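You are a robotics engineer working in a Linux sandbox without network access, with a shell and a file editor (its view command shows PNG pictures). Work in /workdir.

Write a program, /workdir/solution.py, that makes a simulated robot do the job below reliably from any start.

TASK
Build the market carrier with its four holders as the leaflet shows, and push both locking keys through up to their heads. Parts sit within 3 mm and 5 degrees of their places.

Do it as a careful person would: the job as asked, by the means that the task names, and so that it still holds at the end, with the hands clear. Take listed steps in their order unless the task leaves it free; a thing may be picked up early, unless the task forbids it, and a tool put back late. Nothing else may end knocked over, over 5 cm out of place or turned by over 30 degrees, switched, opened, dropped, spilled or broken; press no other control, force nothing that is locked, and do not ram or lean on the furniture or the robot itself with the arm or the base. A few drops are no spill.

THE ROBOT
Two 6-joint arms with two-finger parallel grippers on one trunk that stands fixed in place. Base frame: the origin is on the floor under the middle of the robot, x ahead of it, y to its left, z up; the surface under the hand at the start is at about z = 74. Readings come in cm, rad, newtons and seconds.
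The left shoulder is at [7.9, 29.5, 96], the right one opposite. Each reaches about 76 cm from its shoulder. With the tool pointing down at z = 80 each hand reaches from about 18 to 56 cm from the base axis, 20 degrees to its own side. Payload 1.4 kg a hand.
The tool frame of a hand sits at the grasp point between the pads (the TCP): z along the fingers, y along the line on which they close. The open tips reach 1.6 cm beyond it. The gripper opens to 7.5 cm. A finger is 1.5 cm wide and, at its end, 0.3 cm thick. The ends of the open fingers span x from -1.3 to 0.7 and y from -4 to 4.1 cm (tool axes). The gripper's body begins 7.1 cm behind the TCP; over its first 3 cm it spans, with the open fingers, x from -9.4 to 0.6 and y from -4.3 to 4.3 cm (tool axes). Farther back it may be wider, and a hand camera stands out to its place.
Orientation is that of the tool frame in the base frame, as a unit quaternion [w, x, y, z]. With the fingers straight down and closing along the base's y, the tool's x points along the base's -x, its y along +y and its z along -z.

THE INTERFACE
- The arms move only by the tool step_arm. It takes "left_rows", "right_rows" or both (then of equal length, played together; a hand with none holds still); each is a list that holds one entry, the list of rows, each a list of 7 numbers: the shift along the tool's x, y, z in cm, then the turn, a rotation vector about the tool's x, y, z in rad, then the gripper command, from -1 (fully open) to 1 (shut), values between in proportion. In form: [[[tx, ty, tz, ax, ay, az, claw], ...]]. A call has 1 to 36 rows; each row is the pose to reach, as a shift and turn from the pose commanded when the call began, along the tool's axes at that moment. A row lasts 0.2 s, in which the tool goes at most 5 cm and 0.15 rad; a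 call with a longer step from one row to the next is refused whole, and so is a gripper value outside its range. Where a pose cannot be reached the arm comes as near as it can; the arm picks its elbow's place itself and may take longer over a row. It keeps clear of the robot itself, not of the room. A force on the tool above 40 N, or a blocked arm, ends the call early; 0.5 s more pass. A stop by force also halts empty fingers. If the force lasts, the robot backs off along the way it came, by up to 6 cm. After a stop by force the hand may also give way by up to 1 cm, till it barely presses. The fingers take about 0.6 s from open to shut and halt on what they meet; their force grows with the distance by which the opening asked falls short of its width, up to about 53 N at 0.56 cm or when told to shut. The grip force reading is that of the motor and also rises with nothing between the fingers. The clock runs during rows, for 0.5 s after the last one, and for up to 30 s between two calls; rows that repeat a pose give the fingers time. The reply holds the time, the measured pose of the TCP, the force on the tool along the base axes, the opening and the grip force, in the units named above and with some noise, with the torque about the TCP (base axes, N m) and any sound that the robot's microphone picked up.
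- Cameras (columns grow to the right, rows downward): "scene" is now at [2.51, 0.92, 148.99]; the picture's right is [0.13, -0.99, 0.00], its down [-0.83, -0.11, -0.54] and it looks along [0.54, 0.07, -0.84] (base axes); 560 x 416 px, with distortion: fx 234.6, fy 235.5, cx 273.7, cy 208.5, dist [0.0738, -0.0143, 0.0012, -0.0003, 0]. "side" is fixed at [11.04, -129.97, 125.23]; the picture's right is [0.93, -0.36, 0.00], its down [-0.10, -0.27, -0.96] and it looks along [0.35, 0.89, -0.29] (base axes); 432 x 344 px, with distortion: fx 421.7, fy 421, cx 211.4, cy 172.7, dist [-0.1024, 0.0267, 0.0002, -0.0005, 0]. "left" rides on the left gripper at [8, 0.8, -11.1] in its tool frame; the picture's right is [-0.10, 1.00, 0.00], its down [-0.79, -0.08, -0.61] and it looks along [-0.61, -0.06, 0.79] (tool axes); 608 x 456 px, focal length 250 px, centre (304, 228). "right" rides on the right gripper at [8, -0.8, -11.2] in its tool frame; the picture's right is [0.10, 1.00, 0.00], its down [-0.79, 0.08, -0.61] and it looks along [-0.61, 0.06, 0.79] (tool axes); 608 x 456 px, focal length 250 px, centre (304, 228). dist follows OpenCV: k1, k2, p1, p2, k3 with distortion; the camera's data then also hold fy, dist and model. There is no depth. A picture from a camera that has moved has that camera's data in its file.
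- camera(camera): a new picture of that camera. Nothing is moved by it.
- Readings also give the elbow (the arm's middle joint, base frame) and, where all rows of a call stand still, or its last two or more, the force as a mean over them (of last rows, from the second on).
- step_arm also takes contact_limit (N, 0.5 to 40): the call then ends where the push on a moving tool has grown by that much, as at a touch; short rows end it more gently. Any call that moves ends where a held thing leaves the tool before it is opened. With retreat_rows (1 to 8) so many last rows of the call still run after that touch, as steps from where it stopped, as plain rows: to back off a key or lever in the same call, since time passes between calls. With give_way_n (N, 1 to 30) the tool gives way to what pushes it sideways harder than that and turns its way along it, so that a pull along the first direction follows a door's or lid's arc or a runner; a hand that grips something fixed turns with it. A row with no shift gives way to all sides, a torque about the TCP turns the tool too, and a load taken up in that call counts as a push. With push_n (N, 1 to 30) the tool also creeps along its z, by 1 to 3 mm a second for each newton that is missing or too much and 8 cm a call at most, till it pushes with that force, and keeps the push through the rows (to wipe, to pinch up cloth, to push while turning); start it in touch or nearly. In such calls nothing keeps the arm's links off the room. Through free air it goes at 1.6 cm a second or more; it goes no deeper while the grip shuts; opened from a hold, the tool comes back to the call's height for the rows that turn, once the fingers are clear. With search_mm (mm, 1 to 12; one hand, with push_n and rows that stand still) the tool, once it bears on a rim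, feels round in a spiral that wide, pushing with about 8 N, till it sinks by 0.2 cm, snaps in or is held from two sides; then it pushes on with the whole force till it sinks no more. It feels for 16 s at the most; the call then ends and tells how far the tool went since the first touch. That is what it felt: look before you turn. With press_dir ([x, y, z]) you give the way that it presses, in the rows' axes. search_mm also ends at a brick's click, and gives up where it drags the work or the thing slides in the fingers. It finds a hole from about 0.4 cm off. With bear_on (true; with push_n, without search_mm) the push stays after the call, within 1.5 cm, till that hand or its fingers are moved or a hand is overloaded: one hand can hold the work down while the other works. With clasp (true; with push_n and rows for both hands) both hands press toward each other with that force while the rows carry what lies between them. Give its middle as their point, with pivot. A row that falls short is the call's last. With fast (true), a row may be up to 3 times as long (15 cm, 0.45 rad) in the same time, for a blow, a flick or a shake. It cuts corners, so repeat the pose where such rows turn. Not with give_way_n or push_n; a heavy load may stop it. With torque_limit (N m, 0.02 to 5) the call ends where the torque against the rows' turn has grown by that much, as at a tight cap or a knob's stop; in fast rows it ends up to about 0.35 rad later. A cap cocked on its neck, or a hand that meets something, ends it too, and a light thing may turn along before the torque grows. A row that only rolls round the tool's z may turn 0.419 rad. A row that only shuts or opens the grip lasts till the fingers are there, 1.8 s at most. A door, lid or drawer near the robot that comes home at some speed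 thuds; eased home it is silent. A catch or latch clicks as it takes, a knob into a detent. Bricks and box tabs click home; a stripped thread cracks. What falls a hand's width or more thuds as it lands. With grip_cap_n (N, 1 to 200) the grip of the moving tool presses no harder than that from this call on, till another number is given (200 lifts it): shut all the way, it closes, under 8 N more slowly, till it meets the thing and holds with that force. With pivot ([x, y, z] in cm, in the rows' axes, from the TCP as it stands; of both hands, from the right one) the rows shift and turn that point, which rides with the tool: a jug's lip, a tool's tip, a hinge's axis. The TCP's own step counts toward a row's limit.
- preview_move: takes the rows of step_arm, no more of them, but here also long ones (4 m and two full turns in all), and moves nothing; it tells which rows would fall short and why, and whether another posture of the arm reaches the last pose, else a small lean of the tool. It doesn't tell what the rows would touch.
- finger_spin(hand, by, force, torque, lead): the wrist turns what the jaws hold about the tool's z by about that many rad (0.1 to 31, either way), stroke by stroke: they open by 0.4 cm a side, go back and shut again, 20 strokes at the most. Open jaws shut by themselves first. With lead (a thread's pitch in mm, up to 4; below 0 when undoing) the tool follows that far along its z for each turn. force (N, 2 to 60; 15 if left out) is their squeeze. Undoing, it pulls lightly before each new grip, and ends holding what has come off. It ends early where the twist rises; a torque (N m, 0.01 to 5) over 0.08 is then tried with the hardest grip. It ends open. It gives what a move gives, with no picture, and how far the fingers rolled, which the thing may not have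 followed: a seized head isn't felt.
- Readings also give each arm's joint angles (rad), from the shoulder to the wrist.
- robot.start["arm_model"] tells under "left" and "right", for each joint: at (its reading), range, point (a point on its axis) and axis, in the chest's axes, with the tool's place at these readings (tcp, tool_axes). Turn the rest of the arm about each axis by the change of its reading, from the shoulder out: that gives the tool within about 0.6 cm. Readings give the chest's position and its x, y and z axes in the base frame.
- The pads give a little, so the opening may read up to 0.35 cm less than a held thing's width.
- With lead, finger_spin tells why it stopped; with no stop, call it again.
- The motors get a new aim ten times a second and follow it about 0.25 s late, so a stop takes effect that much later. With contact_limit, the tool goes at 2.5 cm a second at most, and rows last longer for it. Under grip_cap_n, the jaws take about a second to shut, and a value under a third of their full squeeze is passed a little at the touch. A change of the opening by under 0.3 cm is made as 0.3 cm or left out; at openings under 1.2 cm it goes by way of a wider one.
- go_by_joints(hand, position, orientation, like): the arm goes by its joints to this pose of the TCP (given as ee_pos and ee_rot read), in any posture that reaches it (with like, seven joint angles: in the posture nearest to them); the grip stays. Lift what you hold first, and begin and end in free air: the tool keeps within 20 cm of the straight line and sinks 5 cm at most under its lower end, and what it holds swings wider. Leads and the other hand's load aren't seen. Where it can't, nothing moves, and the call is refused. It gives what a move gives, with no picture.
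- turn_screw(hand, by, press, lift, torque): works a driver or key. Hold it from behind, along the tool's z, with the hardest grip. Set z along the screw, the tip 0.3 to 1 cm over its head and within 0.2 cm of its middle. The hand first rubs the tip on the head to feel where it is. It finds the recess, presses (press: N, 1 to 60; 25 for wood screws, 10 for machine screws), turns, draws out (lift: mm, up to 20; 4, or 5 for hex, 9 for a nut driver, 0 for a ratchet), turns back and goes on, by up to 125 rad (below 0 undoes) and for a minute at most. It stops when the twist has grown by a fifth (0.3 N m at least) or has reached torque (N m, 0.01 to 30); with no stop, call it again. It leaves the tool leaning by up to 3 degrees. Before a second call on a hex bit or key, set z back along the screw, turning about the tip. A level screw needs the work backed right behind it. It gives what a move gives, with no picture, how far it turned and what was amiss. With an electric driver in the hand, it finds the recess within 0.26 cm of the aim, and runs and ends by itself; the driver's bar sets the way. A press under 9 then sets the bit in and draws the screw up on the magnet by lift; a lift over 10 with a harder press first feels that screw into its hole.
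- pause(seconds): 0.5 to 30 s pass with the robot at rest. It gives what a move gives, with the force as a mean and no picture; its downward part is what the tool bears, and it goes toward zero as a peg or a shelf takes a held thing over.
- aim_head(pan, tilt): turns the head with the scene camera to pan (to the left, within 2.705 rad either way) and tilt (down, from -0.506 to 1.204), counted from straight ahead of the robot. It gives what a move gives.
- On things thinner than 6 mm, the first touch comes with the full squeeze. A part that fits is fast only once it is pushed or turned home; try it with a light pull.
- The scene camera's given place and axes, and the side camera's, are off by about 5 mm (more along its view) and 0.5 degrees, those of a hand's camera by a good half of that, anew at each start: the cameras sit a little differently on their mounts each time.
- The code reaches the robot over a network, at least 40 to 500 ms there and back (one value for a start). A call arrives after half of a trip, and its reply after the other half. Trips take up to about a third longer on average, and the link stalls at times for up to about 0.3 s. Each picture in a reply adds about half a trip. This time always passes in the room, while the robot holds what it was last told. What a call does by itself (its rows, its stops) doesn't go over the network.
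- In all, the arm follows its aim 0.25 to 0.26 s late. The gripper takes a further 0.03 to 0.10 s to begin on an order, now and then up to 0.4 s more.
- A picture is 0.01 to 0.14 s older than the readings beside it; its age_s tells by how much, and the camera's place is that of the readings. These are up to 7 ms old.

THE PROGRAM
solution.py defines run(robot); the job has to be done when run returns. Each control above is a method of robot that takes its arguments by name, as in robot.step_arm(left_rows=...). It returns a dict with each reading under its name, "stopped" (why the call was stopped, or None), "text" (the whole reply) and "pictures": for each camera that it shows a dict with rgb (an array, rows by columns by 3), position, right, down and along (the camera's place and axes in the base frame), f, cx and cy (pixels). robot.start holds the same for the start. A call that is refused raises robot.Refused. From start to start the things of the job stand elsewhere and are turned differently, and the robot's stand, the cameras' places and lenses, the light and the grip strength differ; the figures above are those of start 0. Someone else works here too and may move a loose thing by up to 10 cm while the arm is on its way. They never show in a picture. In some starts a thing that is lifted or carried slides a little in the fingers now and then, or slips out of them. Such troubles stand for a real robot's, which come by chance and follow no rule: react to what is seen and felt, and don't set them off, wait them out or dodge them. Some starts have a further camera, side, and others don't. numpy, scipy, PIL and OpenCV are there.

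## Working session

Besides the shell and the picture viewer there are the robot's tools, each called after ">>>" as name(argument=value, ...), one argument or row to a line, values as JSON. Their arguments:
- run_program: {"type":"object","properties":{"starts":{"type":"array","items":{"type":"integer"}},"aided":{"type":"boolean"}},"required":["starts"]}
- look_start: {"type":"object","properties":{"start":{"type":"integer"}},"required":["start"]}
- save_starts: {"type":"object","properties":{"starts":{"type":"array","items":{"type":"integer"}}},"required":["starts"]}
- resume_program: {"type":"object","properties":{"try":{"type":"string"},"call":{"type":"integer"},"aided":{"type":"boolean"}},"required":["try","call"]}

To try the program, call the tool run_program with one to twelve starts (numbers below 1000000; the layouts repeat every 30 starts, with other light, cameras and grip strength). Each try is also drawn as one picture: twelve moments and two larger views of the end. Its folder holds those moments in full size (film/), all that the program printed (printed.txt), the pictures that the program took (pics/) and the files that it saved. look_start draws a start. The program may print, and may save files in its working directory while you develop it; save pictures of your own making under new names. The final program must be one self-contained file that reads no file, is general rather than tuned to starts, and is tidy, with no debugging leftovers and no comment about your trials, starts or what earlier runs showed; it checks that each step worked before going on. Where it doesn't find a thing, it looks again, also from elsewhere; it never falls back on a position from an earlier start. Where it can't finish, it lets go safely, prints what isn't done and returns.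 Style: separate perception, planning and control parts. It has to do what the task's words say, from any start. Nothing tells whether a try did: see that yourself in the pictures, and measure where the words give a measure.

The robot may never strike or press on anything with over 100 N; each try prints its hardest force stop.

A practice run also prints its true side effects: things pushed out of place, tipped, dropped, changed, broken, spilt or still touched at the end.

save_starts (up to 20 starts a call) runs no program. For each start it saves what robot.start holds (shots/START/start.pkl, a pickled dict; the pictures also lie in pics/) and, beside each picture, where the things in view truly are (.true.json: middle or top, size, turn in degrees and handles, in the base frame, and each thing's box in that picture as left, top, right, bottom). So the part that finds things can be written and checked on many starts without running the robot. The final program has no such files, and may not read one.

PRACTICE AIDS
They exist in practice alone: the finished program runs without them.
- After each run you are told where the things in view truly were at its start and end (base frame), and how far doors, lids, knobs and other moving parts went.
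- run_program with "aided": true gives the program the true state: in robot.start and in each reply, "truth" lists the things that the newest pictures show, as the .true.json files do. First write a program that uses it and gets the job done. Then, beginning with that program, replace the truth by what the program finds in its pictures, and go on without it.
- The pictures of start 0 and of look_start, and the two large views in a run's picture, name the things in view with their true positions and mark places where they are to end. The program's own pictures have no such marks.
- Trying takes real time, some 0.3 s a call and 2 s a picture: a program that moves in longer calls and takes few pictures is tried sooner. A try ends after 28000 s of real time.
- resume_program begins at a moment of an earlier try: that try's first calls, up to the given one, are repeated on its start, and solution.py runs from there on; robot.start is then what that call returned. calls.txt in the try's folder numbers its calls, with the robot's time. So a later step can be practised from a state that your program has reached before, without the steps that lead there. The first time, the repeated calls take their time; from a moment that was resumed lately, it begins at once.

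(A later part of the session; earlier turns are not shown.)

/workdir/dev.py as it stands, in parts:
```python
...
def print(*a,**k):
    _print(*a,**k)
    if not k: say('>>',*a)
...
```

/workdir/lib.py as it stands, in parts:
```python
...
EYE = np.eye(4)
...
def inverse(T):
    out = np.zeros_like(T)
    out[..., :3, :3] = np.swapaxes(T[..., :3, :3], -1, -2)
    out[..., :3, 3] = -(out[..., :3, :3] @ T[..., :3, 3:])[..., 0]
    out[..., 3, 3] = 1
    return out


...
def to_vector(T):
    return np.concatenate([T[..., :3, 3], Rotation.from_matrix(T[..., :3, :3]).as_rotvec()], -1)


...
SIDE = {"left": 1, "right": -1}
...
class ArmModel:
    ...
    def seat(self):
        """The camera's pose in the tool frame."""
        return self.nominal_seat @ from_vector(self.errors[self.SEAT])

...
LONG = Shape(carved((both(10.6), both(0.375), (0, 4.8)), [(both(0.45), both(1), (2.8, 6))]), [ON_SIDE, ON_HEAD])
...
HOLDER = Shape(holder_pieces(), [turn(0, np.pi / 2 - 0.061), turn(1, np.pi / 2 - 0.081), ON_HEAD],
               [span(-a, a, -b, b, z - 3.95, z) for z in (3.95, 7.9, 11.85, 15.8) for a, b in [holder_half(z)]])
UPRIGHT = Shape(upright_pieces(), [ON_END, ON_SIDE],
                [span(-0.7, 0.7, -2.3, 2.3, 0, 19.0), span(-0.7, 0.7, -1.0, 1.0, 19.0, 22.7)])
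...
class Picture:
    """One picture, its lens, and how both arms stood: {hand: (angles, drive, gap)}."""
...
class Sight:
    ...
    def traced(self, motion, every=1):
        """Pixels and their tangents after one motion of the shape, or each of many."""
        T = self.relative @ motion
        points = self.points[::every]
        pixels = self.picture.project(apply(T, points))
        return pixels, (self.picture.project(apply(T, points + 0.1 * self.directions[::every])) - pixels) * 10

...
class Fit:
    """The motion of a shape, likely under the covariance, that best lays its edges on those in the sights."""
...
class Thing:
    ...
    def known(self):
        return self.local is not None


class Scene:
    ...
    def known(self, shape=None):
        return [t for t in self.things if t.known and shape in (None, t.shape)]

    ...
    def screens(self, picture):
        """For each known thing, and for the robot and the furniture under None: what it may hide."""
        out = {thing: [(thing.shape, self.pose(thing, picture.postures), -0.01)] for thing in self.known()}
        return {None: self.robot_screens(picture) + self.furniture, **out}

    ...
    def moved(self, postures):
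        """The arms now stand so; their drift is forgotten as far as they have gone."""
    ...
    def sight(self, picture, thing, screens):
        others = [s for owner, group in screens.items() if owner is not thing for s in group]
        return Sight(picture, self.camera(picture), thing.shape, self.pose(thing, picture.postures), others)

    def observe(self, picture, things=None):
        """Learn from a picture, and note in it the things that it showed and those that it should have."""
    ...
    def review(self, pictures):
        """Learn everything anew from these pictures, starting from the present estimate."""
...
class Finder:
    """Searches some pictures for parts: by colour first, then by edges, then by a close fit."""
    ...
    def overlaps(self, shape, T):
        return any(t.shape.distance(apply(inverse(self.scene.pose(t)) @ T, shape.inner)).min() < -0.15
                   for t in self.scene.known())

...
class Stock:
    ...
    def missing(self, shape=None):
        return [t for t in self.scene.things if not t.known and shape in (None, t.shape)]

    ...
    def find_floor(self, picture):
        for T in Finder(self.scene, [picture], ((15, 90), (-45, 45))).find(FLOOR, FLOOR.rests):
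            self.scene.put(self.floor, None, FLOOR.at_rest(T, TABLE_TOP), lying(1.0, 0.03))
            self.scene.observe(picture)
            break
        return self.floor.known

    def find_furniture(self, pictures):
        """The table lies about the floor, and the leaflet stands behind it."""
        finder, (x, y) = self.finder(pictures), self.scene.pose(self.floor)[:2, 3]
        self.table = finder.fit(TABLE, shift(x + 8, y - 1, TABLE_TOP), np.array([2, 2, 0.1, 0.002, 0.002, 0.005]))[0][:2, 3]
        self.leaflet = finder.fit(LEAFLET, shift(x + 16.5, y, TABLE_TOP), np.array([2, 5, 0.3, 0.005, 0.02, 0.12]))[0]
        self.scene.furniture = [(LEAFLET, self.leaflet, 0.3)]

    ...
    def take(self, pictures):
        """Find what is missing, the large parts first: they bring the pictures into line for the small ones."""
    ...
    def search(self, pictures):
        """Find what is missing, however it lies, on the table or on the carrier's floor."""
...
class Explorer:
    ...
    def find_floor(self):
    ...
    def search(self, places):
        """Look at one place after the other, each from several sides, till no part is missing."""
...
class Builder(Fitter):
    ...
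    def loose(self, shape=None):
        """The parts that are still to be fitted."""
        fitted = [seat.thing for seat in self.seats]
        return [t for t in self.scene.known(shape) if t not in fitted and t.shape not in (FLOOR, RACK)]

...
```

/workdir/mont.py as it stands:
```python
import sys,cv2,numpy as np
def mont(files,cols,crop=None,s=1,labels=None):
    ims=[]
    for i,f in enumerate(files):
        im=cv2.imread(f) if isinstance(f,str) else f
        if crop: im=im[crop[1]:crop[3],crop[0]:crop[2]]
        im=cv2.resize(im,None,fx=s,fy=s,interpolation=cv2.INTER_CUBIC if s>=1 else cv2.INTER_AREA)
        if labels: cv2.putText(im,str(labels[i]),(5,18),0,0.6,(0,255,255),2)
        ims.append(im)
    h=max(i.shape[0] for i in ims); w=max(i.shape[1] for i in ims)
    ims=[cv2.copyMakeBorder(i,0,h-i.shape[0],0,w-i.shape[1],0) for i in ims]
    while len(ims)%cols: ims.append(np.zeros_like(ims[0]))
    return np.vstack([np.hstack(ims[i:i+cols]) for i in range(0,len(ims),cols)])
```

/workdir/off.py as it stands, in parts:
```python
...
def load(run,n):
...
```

```bash
cd /workdir && cat >> off.py <<'E'
import json,os
def pics_of(run):
    d=glob.glob('/workdir/runs/%s*'%run)[0]; L=pickle.load(open(d+'/log.pkl','rb'))
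    ns=[int(l.split()[0]) for l in open(d+'/calls.txt') if l.split()[-1]=='camera']
    fs=[f for f in sorted(glob.glob(d+'/pics/*.png')) if not os.path.basename(f).startswith('000')]
    for n,f in zip(ns,fs):
        cam=f[:-4].split('_')[-1]; j=f[:-4]+'.json'
        if os.path.exists(j): data=json.load(open(j)); pics_of.last[cam]=data
        else: data=pics_of.last[cam]
        post={h:[(l[3],l[4],l[6]) for l in L if l[1]==h and l[0]<=n][-1] for h in SIDE}
        yield n,(lambda cam=cam,data=data,f=f,post=post:Picture(cam,dict(data,rgb=cv2.imread(f)[:,:,::-1]),post))
pics_of.last={}
def fresh(run,snapn):
    x=load(run,snapn); sc=x.scene
    for t in sc.things: t.local=t.parent=None
    for m in sc.arms.values(): m.errors[:]=0
    sc.head[:]=0; sc.covariance=np.diag(sc.SPREAD**2); sc.furniture=[]; x.stock.table=None
    return x
def overlay(sc,pic,s=1):
    im=cv2.resize(pic.rgb[:,:,::-1],None,fx=s,fy=s,interpolation=cv2.INTER_CUBIC); im=np.uint8(255*(im/255)**.75); scr=sc.screens(pic)
    for t in sc.known():
        for u in sc.sight(pic,t,scr).traced(EYE)[0]: cv2.circle(im,tuple(np.int32(((u+.5)*s-.5)*16)),14,(0,255,0) if t in pic.fits else (255,0,255),-1,cv2.LINE_AA,4)
    return im
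E
cat > t2.py <<'E'
from off import *
from mont import mont
P=[f() for n,f in pics_of('024_start0') if n<=44]
x=fresh('024_start0',65); sc,st=x.scene,x.stock
f0=Finder.fit
def fit(s,shape,T,sp):
    T,f=f0(s,shape,T,sp)
    if shape is UPRIGHT and f: print('  U',T[:3,3].round(1),'up%.0f'%T[2,2],f.count,'%.2f %.2f'%(f.share,f.bare),s.overlaps(shape,T))
    return T,f
Finder.fit=fit
S=P[:15]; sc.postures=S[0].postures; st.find_floor(S[0])
for p in S[1:]: sc.moved(p.postures); sc.observe(p)
sc.review(S); st.find_furniture(S); st.take(S); print([t.name for t in st.missing()])
cv2.imwrite('v.jpg',mont([overlay(sc,p) for p in [S[0]]+S[10:15]],3,s=.8))
E
python3 t2.py
```

```text
  U [ 70.8 -43.3  74. ] up1 650 0.65 0.00 False
  U [ 70.9 -43.4  74.1] up1 650 0.63 0.00 False
  U [ 72.2 -43.5  73.9] up1 632 0.41 0.00 False
  U [ 70.8 -43.4  74. ] up1 643 0.59 0.00 False
  U [ 70.7 -43.2  74. ] up1 637 0.41 0.00 False
  U [ 70.8 -43.4  74.1] up1 631 0.59 0.00 False
  U [ 70.2 -43.2  74.1] up1 575 0.49 0.00 True
  U [ 69.7 -41.8  74.2] up1 593 0.33 0.09 True
  U [ 71.3 -44.8  74. ] up1 447 0.33 0.02 True
  U [ 53.5 -54.   74. ] up1 213 0.44 0.04 False
  U [ 52.3 -52.5  74. ] up1 207 0.41 0.00 False
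  U [ 70.8 -43.4  74. ] up1 650 0.66 0.00 True
  U [ 70.1 -43.2  74.2] up1 634 0.52 0.00 True
  U [ 69.4 -43.   74. ] up1 603 0.43 0.02 True
  U [ 53.4 -53.9  74. ] up1 236 0.45 0.03 False
  U [ 70.8 -43.3  74. ] up1 645 0.83 0.00 True
  U [ 52.5 -51.8  74. ] up1 233 0.45 0.00 False
  U [ 52.8 -54.5  74. ] up1 242 0.47 0.02 False
['upright']
```

View /workdir/v.jpg

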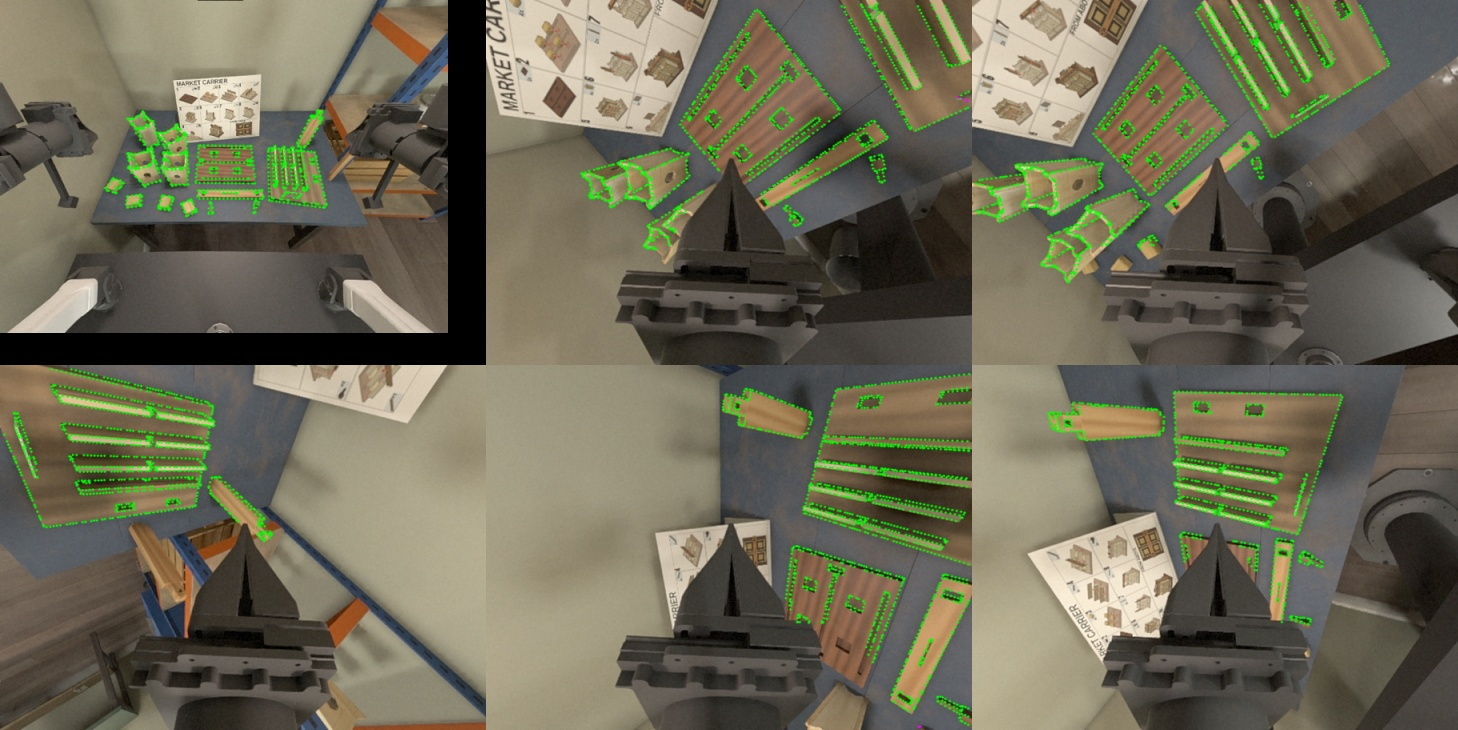

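```bash
cd /workdir && sed -i '/^cv2.imwrite/d; s/if shape is UPRIGHT and f: print/if V and f and f.share>.5: print/; s/^f0=Finder.fit/V=0; f0=Finder.fit/' t2.py && cat >> t2.py <<'E'
V=1
for p in P[15:]: sc.moved(p.postures); sc.observe(p)
st.search(P[15:])
print('start 3'); x=load('024_start3',628); sc,st=x.scene,x.stock
G=[(n,f) for n,f in pics_of('024_start3') if 634<n<=650]; print([n for n,f in G]); P=[f() for n,f in G]
h=[t for t in x.loose(HOLDER)][0]; h.local=None
for p in P: sc.moved(p.postures); sc.observe(p)
st.search(P[:4])
from mont import mont
cv2.imwrite('v.jpg',mont([overlay(sc,p) for p in P[:4]],4,s=.65))
E
python3 t2.py
```

```text
['upright']
  U [48.9 10.6 76.2] up0 150 0.51 0.00 True
  U [48.5  8.6 76.4] up-0 142 0.58 0.00 True
  U [49.4 10.4 76.5] up0 138 0.62 0.00 False
  U [49.3  8.  76.6] up-0 143 0.59 0.00 False
  U [ 49.2 -13.6  76.5] up-0 146 0.57 0.00 False
  U [49.4 11.6 76.5] up-0 134 0.62 0.00 False
  U [49.4  6.1 76.5] up-0 148 0.56 0.00 False
  U [ 49.2 -13.5  76.6] up-0 133 0.62 0.00 False
start 3
[635, 638, 640, 642, 644, 646, 648, 650]
  U [ 84.3 -35.   74. ] up1 177 0.51 0.00 False
  U [ 90.2 -34.8  74. ] up1 188 0.57 0.00 False
  U [ 89.8 -35.6  89.8] up-1 197 0.50 0.00 False
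  U [ 85.1 -34.4  74. ] up1 206 0.57 0.00 False
  U [ 86.9 -35.3  74. ] up1 168 0.56 0.02 False
  U [ 94.2 -33.7  77.5] up0 159 0.56 0.00 False
```

View /workdir/v.jpg

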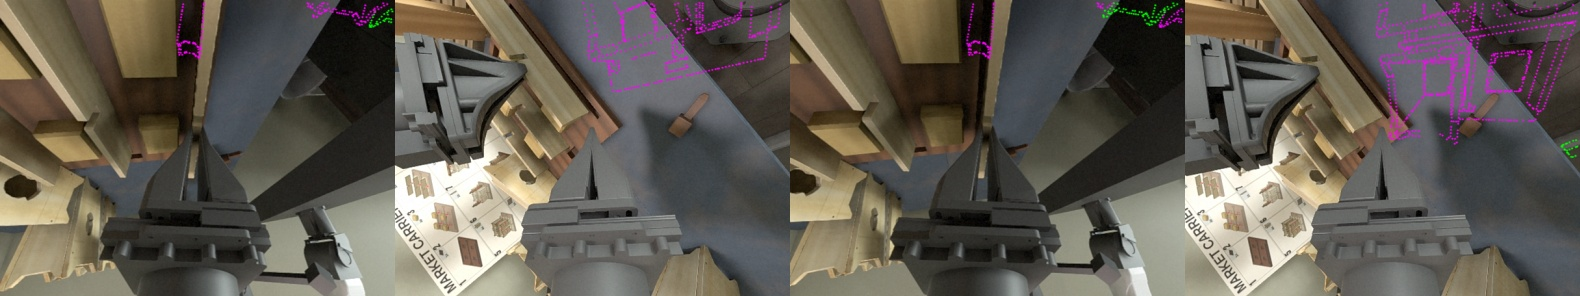

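```bash
cd /workdir && sed -i "s/sorted(glob.glob(d+'\/pics\/\*.png'))/sorted(glob.glob(d+'\/pics\/*.png'),key=lambda f:int(os.path.basename(f).split('_')[0]))/" off.py && python3 -c "
from mont import *
d='runs/024_start9/'
cv2.imwrite('v.jpg',mont([d+'o074.jpg',d+'o076.jpg'],2,s=.7,crop=(100,0,1116,560),labels=[74,76]))"; grep -n '!blo' runs/024_start9/trace.txt | head -2 | cut -c1-140;  grep -A3 "REACH.*holder" runs/024_start9/trace.txt | grep "^    o" | awk '{print $2}' | tr '\n' ' '
```

```text
133:    o80l 66/75 fl 359/426 !blo #249
136:    o81l 59/65 fl 359/422 !blo #251 [0.2 0.2 29.9|1.5 -0.8 0.0]  
204/238 225/262 174/208 218/262 142/170 142/167 179/217 213/265 
```

View /workdir/v.jpg

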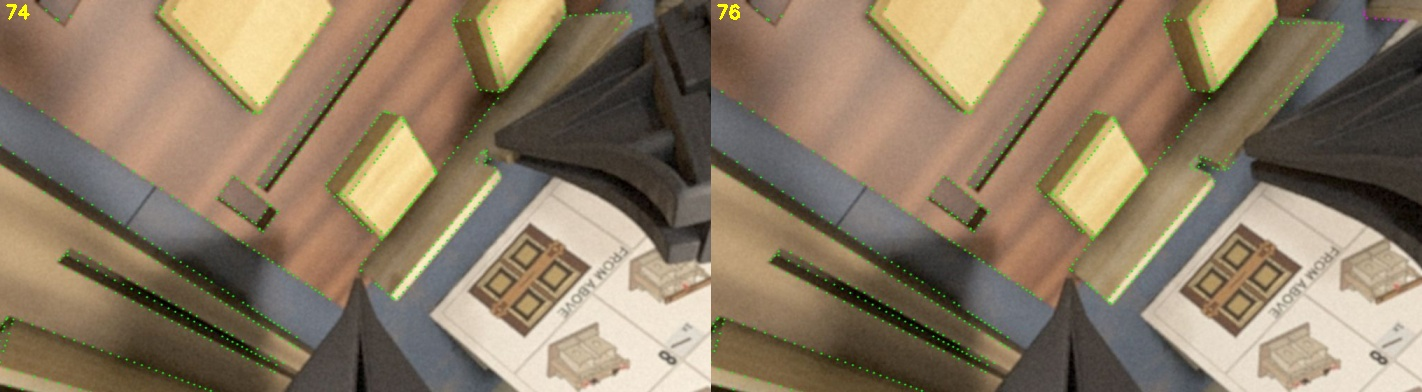

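```bash
cd /workdir && cat > t2.py <<'E'
from off import *
from mont import mont
x=load('024_start9',236); sc=x.scene; seat=x.seats[4]
d=[t for t in sc.known(LONG) if t.parent is x.floor][0]; wrong=d.local.copy()
print([to_vector(inverse(s.place)@s.thing.local).round(2) for s in x.seats[:4]])
G={n:f for n,f in pics_of('024_start9') if 227<=n<=233}; ims=[]
for n in (232,233):
    p=G[n](); sc.moved(p.postures); sc.observe(p,[x.floor]); sc.observe(p,[x.floor])
    for name,L in (('planned',seat.place),('found',wrong)):
        d.local=L; si=sc.sight(p,d,sc.screens(p)); f=Fit([si],np.diag(np.array([.05,.05,.03,.01,.005,.005])**2),sc.rng); print(n,name,f.count,round(f.hits),f.motion.round(2))
        u=si.traced(EYE)[0]; c=u.mean(0).astype(int)*3; im=overlay(sc,p,3); im=cv2.copyMakeBorder(im,400,400,400,400,0); ims.append(im[c[1]+200:c[1]+600,c[0]+50:c[0]+750])
cv2.imwrite('v.jpg',mont(ims,2))
E
python3 t2.py
```

```text
[array([ 0.01, -0.04,  0.02, -0.01,  0.  ,  0.  ]), array([-0.02,  0.01,  0.02, -0.  , -0.  , -0.  ]), array([-0.02, -0.01,  0.01,  0.  , -0.  , -0.  ]), array([ 0.04,  0.03,  0.02,  0.  , -0.  ,  0.  ])]
232 planned 76 27 [-0.    0.01  0.   -0.   -0.   -0.  ]
232 found 57 44 [-0.   -0.01  0.01  0.    0.    0.  ]
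233 planned 116 52 [-0.04  0.   -0.01 -0.    0.    0.  ]
233 found 110 85 [ 0.01  0.02  0.01 -0.   -0.    0.  ]
```

View /workdir/v.jpg

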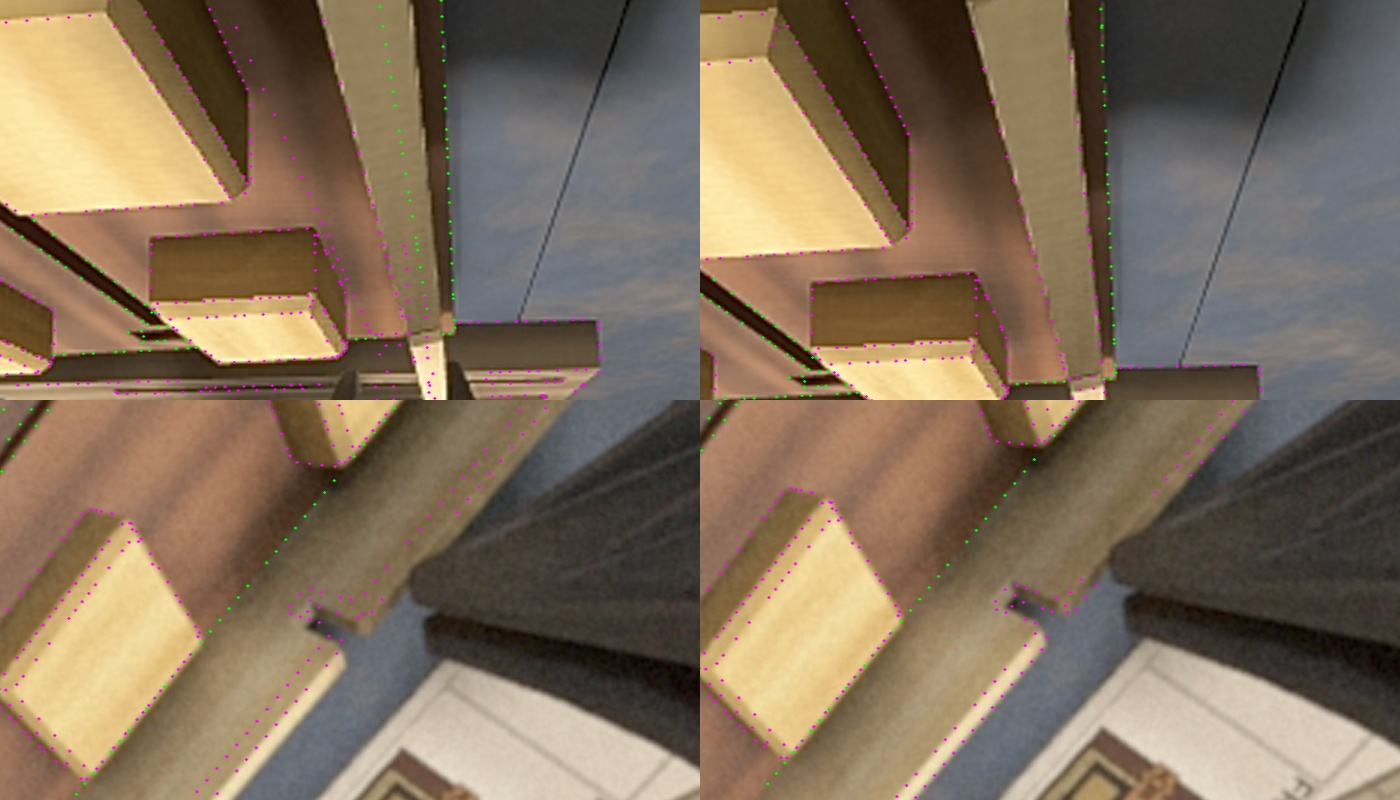

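```bash
cd /workdir && cat > w.sh <<'E'
#!/bin/sh
# start/worked lines of one kind of part
awk -v k="$2" '/^REACH/{on=($0~k)} on&&/REACH|INSERT|start|worked|DONE/' runs/$1/trace.txt | sed -E 's/ +/ /g; s/\[ /[/g; s/ #[0-9]+//; s/worked /w /; s/ short.*//' | awk '/^ start/{printf "\n%s",$0;next} /^REACH/{printf "\n%s",$0;next} {printf "%s",$0}' | cut -c1-200; echo
E
chmod +x w.sh; for s in 024_start3 024_start14 024_start9 024_start26 023_start12; do ./w.sh $s card; done; ./w.sh 024_start3 "handle bar" | tail -7
```

```text
REACH t1864 stall card [34.8 -26.5 79.6] right c1.19 w0.2 [0. 0. 3.9] z [0. 0.7 -0.7] INSERT [0. 0. 20.2] z [-0. 0.7 -0.7]
 start [3.5 1.6 20.1|21.2 -10.9 1.9] sway[0.8 -0.1 0.6]  w False [0.4 3.0 10.9|1.6 1.1 0.2] sway[-2.5 0.4 0.7] F[-3. -1. 7.]
 start [-3.7 1.1 19.6|20.0 10.3 -1.9] sway[-3.4 0.4 0.6]  w False [-1.7 3.3 10.8|1.7 0.9 0.5] sway[-4.9 0.7 0.7] F[-7. -2. 6.]
 start [3.3 1.4 19.3|20.7 -10.2 0.9] sway[-1.3 0.9 0.5]  w False [5.0 1.9 11.1|1.6 1.4 0.5] sway[-9.6 1.9 0.8] F[-5. -1. 6.]
 start [-2.8 2.3 19.1|21.2 9.3 -1.3] sway[-0.7 0.8 0.4]  w False [0.6 3.3 10.9|1.4 1.0 0.5] sway[-2.7 1.1 0.6] F[-7. -2. 6.]
 start [3.3 1.0 19.3|20.7 -10.8 0.7] sway[-0.2 1.2 0.4]  w False [5.6 4.7 11.1|1.8 1.3 0.3] sway[-8.7 1.6 0.7] F[-6. -1. 6.]
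 start [-2.5 1.6 18.3|20.3 9.6 -2.0] sway[-3.1 1.2 0.5]  w True [1.1 0.2 0.4|0.2 -0.2 0.5] sway[-2.5 1.5 0.5] F[-4. -2. 5.] DONE stall card tries 6


REACH t1639 stall card [39.6 -31.8 78.9] right c1.52 w0.2 [0. 0. 2.8] z [0.1 0.5 -0.9] INSERT [0. 0. 20.2] z [0.1 0.5 -0.9]
 start [-2.6 0.7 18.5|20.0 9.7 -1.6] sway[0.2 0.5 0.6]  w False [-3.4 0.8 11.1|1.0 1.2 0.4] sway[0.1 0.7 0.3] F[-7. -3. 4.]
 start [2.9 1.1 18.0|20.0 -10.3 1.4] sway[0.3 0.8 0.2]  w False [3.1 -1.2 11.4|0.4 1.3 -0.0] sway[-5.7 1.4 0.4] F[-8. -3. 4.]
 start [-3.3 1.5 20.5|19.8 10.9 -1.9] sway[-4.8 1.2 0.3]  w False [-6.5 3.0 10.8|1.0 0.8 0.0] sway[-0.2 0.8 0.3] F[-8. -3. 5.]
 start [2.7 1.6 20.2|20.2 -9.3 1.6] sway[-3.2 0.9 0.3]  w True [-1.2 0.2 0.6|0.1 0.2 0.2] sway[-1.1 0.5 0.3] F[-7. -3. 1.] DONE stall card tries 4


REACH t1424 stall card [35.7 -19.4 78.4] right c1.14 w0.2 [0. 0. 2.8] z [0.1 0.7 -0.7] INSERT [0. 0. 20.2] z [-0. 0.7 -0.7]
 start [3.1 0.9 18.3|19.8 -10.1 1.2] sway[0.6 1. 0.5]  w True [0.2 0.2 0.9|0.4 0.4 0.2] sway[-1.9 0.8 0.2] F[-4. -2. 5.] DONE stall card tries 1


REACH t1261 stall card [27. -24.7 79.7] right c0.98 w0.2 [0. 0. 3.9] z [0.1 0.7 -0.7] INSERT [0. 0. 20.2] z [0.1 0.7 -0.7]
 start [-3.0 -1.2 20.7|-20.1 9.8 1.9] sway[-0. 0.5 0.6]  w True [0.5 -0.6 0.4|0.2 0.1 -0.3] sway[-0.6 0.9 0.3] F[4. 2. 6.] DONE stall card tries 1


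REACH t1470 stall card [28. -17.8 78.7] left c0.73 w0.2 [0. 0. 2.8] z [0. -0.7 -0.7] INSERT [0. 0. 20.2] z [0. -0.7 -0.7]
 start [3.1 0.7 18.8|19.9 -9.8 1.8] sway[-0.5 0.1 0.6]  w True [-0.3 0.4 0.4|-0.0 -0.2 -0.0] sway[-0.8 -0.3 0.2] F[-5. 2. 3.] DONE stall card tries 1

 start [0.5 0.3 40.0|0.2 -0.0 -0.2] sway[-0.6 -0.4 0. ]  w False [3.9 -1.5 37.7|-0.8 0.3 0.5] sway[1.3 -0.1 0. ] F[4. 1. 8.]
 start [-0.7 -0.2 39.5|-0.1 -0.1 -0.0] sway[0.2 -0.3 0. ]  w False [3.6 -1.3 38.1|-0.6 -0.1 0.1] sway[4.8 -1.6 -0. ] F[4. -1. 9.]
 start [-0.9 0.1 40.5|0.1 -0.5 0.1] sway[-0.4 -0.5 0. ]  w True [-2.7 -0.7 20.4|-0.3 1.8 -0.1] sway[0.1 -0.4 0. ] F[-0. -0. 0.]
 start [-2.7 -0.7 20.4|-0.3 1.8 -0.1] sway[0.1 -0.4 0. ]  w False [-1.1 -0.4 2.0|-0.1 -0.1 -0.1] sway[1.6 -1.4 0. ] F[-3. 0. 6.]
 start [1.8 2.1 38.5|0.0 -0.0 0.3] sway[-0.2 -0.8 0. ]  w True [-0.9 -1.0 22.1|0.5 0.1 -0.1] sway[-1.9 -0.1 -0. ] F[-0. -1. 2.]
 start [-0.9 -1.0 22.1|0.5 0.1 -0.1] sway[-1.9 -0.1 -0. ]  w True [-0.3 -0.3 1.5|-0.1 -0.0 -0.0] sway[-1.5 -0.5 0. ] F[0. -0. 5.] DONE handle bar tries 4
```

```bash
cd /workdir && for a in "024_start3 long" "024_start26 long" "024_start9 holder" "023_start12 upright"; do set -- $a; ./w.sh $1 $2 | grep -B1 -A1 "False" | grep -v "^--" | cut -c1-170; done; cat src/c1_kit.py | sed -n 1,75p
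```

```text
REACH t693 long divider [51. -28.1 79.4] right c0.73 w0.8 [1.6 0. 3.7] z [0.3 -0. -1. ] INSERT [0. -0. 1.] z [-0. 0.3 -1. ]
 start [5.3 -4.3 19.3|-12.3 -4.2 -0.1]  w False [-13.3 -2.9 8.5|1.2 -0.0 -0.4] F[-6. -7. 8.]
 start [-13.3 -2.9 8.5|1.2 -0.0 -0.4]  w False [3.3 0.9 1.9|-0.4 0.8 0.1] F[-2. -2. 7.]
 start [3.3 0.9 1.9|-0.4 0.8 0.1]  w True [3.2 1.0 0.4|-0.4 -0.1 0.1] F[-8. -2. 4.] DONE long divider tries 1
REACH t779 long divider [51.1 -19.7 79.4] right c0.74 w0.8 [1.6 0. 3.7] z [0.3 -0. -1. ] INSERT [0. 9.4 1. ] z [-0. 0.3 -1. ]
 start [4.4 3.4 20.2|11.8 -3.6 0.4]  w False [-12.2 -10.5 8.0|-2.4 0.3 -0.6] F[3. -0. 4.]
 start [-12.2 -10.5 8.0|-2.4 0.3 -0.6]  w False [-14.0 -1.1 3.8|-0.2 2.6 -0.4] F[-4. -7. 9.]
 start [-14.0 -1.1 3.8|-0.2 2.6 -0.4]  w False [-5.3 -1.5 3.8|-0.4 2.3 0.1] F[-5. -6. 8.]
 start [3.5 -8.7 20.3|-13.1 -3.6 -1.2]  w False [-2.8 -3.8 7.0|-0.2 0.2 0.2] F[-5. -5. 9.]
 start [-2.8 -3.8 7.0|-0.2 0.2 0.2]  w False [-2.4 -3.9 7.9|-0.3 0.6 0.1] F[-2. -6. 10.]
 start [-2.4 -3.9 7.9|-0.3 0.6 0.1]  w True [0.2 -0.9 -0.1|-0.6 0.0 0.1] F[0. -1. 8.] DONE long divider tries 2
REACH t488 long divider [43.2 -22.9 79.2] right c0.68 w0.8 [1.6 0. 3.7] z [0.5 -0. -0.9] INSERT [0. -0. 1.] z [0. 0.5 -0.9]
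 start [4.5 3.5 20.4|12.1 -3.8 0.6]  w False [-1.2 -1.1 8.1|0.3 -0.2 -0.7] F[4. 0. 6.]
 start [-1.2 -1.1 8.1|0.3 -0.2 -0.7]  w False [2.9 1.2 5.1|0.8 -1.6 0.3] F[-6. -6. 8.]
 start [2.9 1.2 5.1|0.8 -1.6 0.3]  w False [7.6 0.6 4.0|0.6 -2.4 0.0] F[-5. -7. 8.]
 start [-3.6 3.4 19.4|12.1 4.0 -0.2]  w True [0.3 0.4 -0.2|-0.3 -0.1 -0.1] F[4. 4. 4.] DONE long divider tries 2
REACH t837 holder [59.7 46.3 87.6] left c0.44 w0.7 [0. 3.5 13.2] z [0.7 0.3 -0.7] INSERT [-5.6 5. 1.8] z [0.1 -0.7 -0.7]
 start [-0.3 0.5 25.1|0.6 0.2 0.5]  w False [-3.9 -8.7 17.9|-1.7 0.2 -0.2] F[-0. 3. 15.]
 start [-3.9 -8.7 17.9|-1.7 0.2 -0.2]  w False [-2.4 -8.8 17.8|-0.9 1.2 0.5] F[-1. 3. 16.]
 start [-2.4 -8.8 17.8|-0.9 1.2 0.5]  w False [-2.2 -9.7 18.0|-1.3 1.4 0.8] F[-1. 3. 17.]
 start [0.3 -0.2 26.1|-0.7 -0.6 -0.5]  w True [-2.4 1.0 0.3|0.2 0.2 -0.1] F[0. 1. 6.] DONE holder tries 2
REACH t874 upright [35.7 -37.5 89.4] right c0.91 w4.6 [0. 0. 15.] z [0.1 -0.7 -0.7] INSERT [-11.8 0. 0.6] z [0. 0.7 -0.7]
 start [-3.4 4.2 17.1|5.0 8.2 -0.2]  w False [-0.5 3.8 13.3|0.1 0.4 -0.7] F[-2. -2. 8.]
 start [-0.5 3.8 13.3|0.1 0.4 -0.7]  w False [-1.6 14.5 13.0|1.9 -0.3 0.1] F[3. -1. 13.]
 start [-1.6 14.5 13.0|1.9 -0.3 0.1]  w False [-1.8 9.2 13.2|1.0 -0.8 0.3] F[1. 0. 12.]
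 start [-3.9 -3.7 19.2|-4.6 7.8 0.7]  w True [0.1 0.5 0.6|-0.1 0.6 -0.4] F[3. 0. 4.] DONE upright tries 2
def span(x0, x1, y0, y1, z0, z1):
    """A box as (pose, half sizes) from its bounds."""
    low, high = np.array([x0, y0, z0], float), np.array([x1, y1, z1], float)
    return pose(pos=(low + high) / 2), (high - low) / 2


def box_around(corners):
    return span(*np.c_[corners.min(0), corners.max(0)].ravel())


def box_solid(boxes):
    return Solid([apply(T, cuboid(*map(both, half))) for T, half in boxes])


def spread_out(points, count):
    """Indices of so many of the points, each as far as can be from those before it."""
    distances = np.linalg.norm(points - points.mean(0), axis=1)
    chosen = [distances.argmin()]
    distances = np.full(len(points), np.inf)
    for _ in range(min(count, len(points)) - 1):
        distances = np.minimum(distances, np.linalg.norm(points - points[chosen[-1]], axis=1))
        chosen.append(distances.argmax())
    return np.array(chosen)


HALF_TURN = turn(2, np.pi)
ON_SIDE, ON_HEAD, ON_END = turn(0, np.pi / 2), turn(0, np.pi), turn(1, -np.pi / 2)


class Shape(Solid):
    """A kind of part: its edges to see it by, and its bulk to keep clear of.

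    A part stands on z = 0 of its own frame. Falls are the other ways in which it can lie.
    """

    def __init__(self, pieces, falls=(), boxes=None, twins=(EYE, HALF_TURN)):
        super().__init__(pieces)
        self.twins = twins
        self.boxes = boxes or [box_around(self.corners)]
        self.edges, self.directions = self.creases(min(0.45, self.radius / 14))
        picks = np.random.default_rng(0).uniform(self.low, self.high, (3000, 3))
        depths = self.distance(picks)
        self.weight = 0.006 * np.prod(self.high - self.low) * (depths < 0).mean()
        inner = picks[depths < 0.5 * depths.min()]
        self.inner = inner[spread_out(inner, 30)]
        outline = self.edges[spread_out(self.edges, int(8 * self.radius) + 20)]
        self.spheres = np.c_[outline, np.full(len(outline), 0.15)]
        self.rests = [self.laid(T) for T in (EYE, *falls)]
        self.stable = [T for T in self.rests if self.steadiness(T) > 0.13]

    def laid(self, T):
        """The pose T, lifted so that the part touches z = 0."""
        return shift(z=-apply(T, self.corners)[:, 2].min()) @ T

    def steadiness(self, T):
        """The half width of the foot on which the part stands in the pose T, over the height of its middle."""
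        corners = apply(T, self.corners)
        return np.ptp(corners[corners[:, 2] < 0.05, :2], axis=0).min() / 2 / apply(T, self.middle)[2]

    def at_rest(self, T, level):
        """The pose nearest to T in which the part rests on a surface at this height."""
        rest = max((r @ twin for r in self.rests for twin in self.twins), key=lambda r: r[2, :3] @ T[2, :3])
        out = turn(2, heading(T @ inverse(rest)), (0, 0, level)) @ rest
        out[:2, 3] += (apply(T, self.middle) - apply(out, self.middle))[:2]
        return out


CORNERS = list(itertools.product((-1, 1), (-1, 1)))
FLOOR_TOP, SEAT_U, SEAT_V, MORTISE_U, GROOVE_V = 1.8, 5.6, 5.0, 11.8, 9.4
RACK_SLOT_STEP, RACK_CARD = 4.2, (-14.8, 6.3, 1.4)


def floor_pieces():
    grooves = [(both(10.675), both(0.425, k * GROOVE_V), (1.0, 3)) for k in (-1, 0, 1)]
    sockets = [(both(1.535, i * SEAT_U), both(1.535, j * SEAT_V), (0.75, 3)) for i, j in CORNERS]
```

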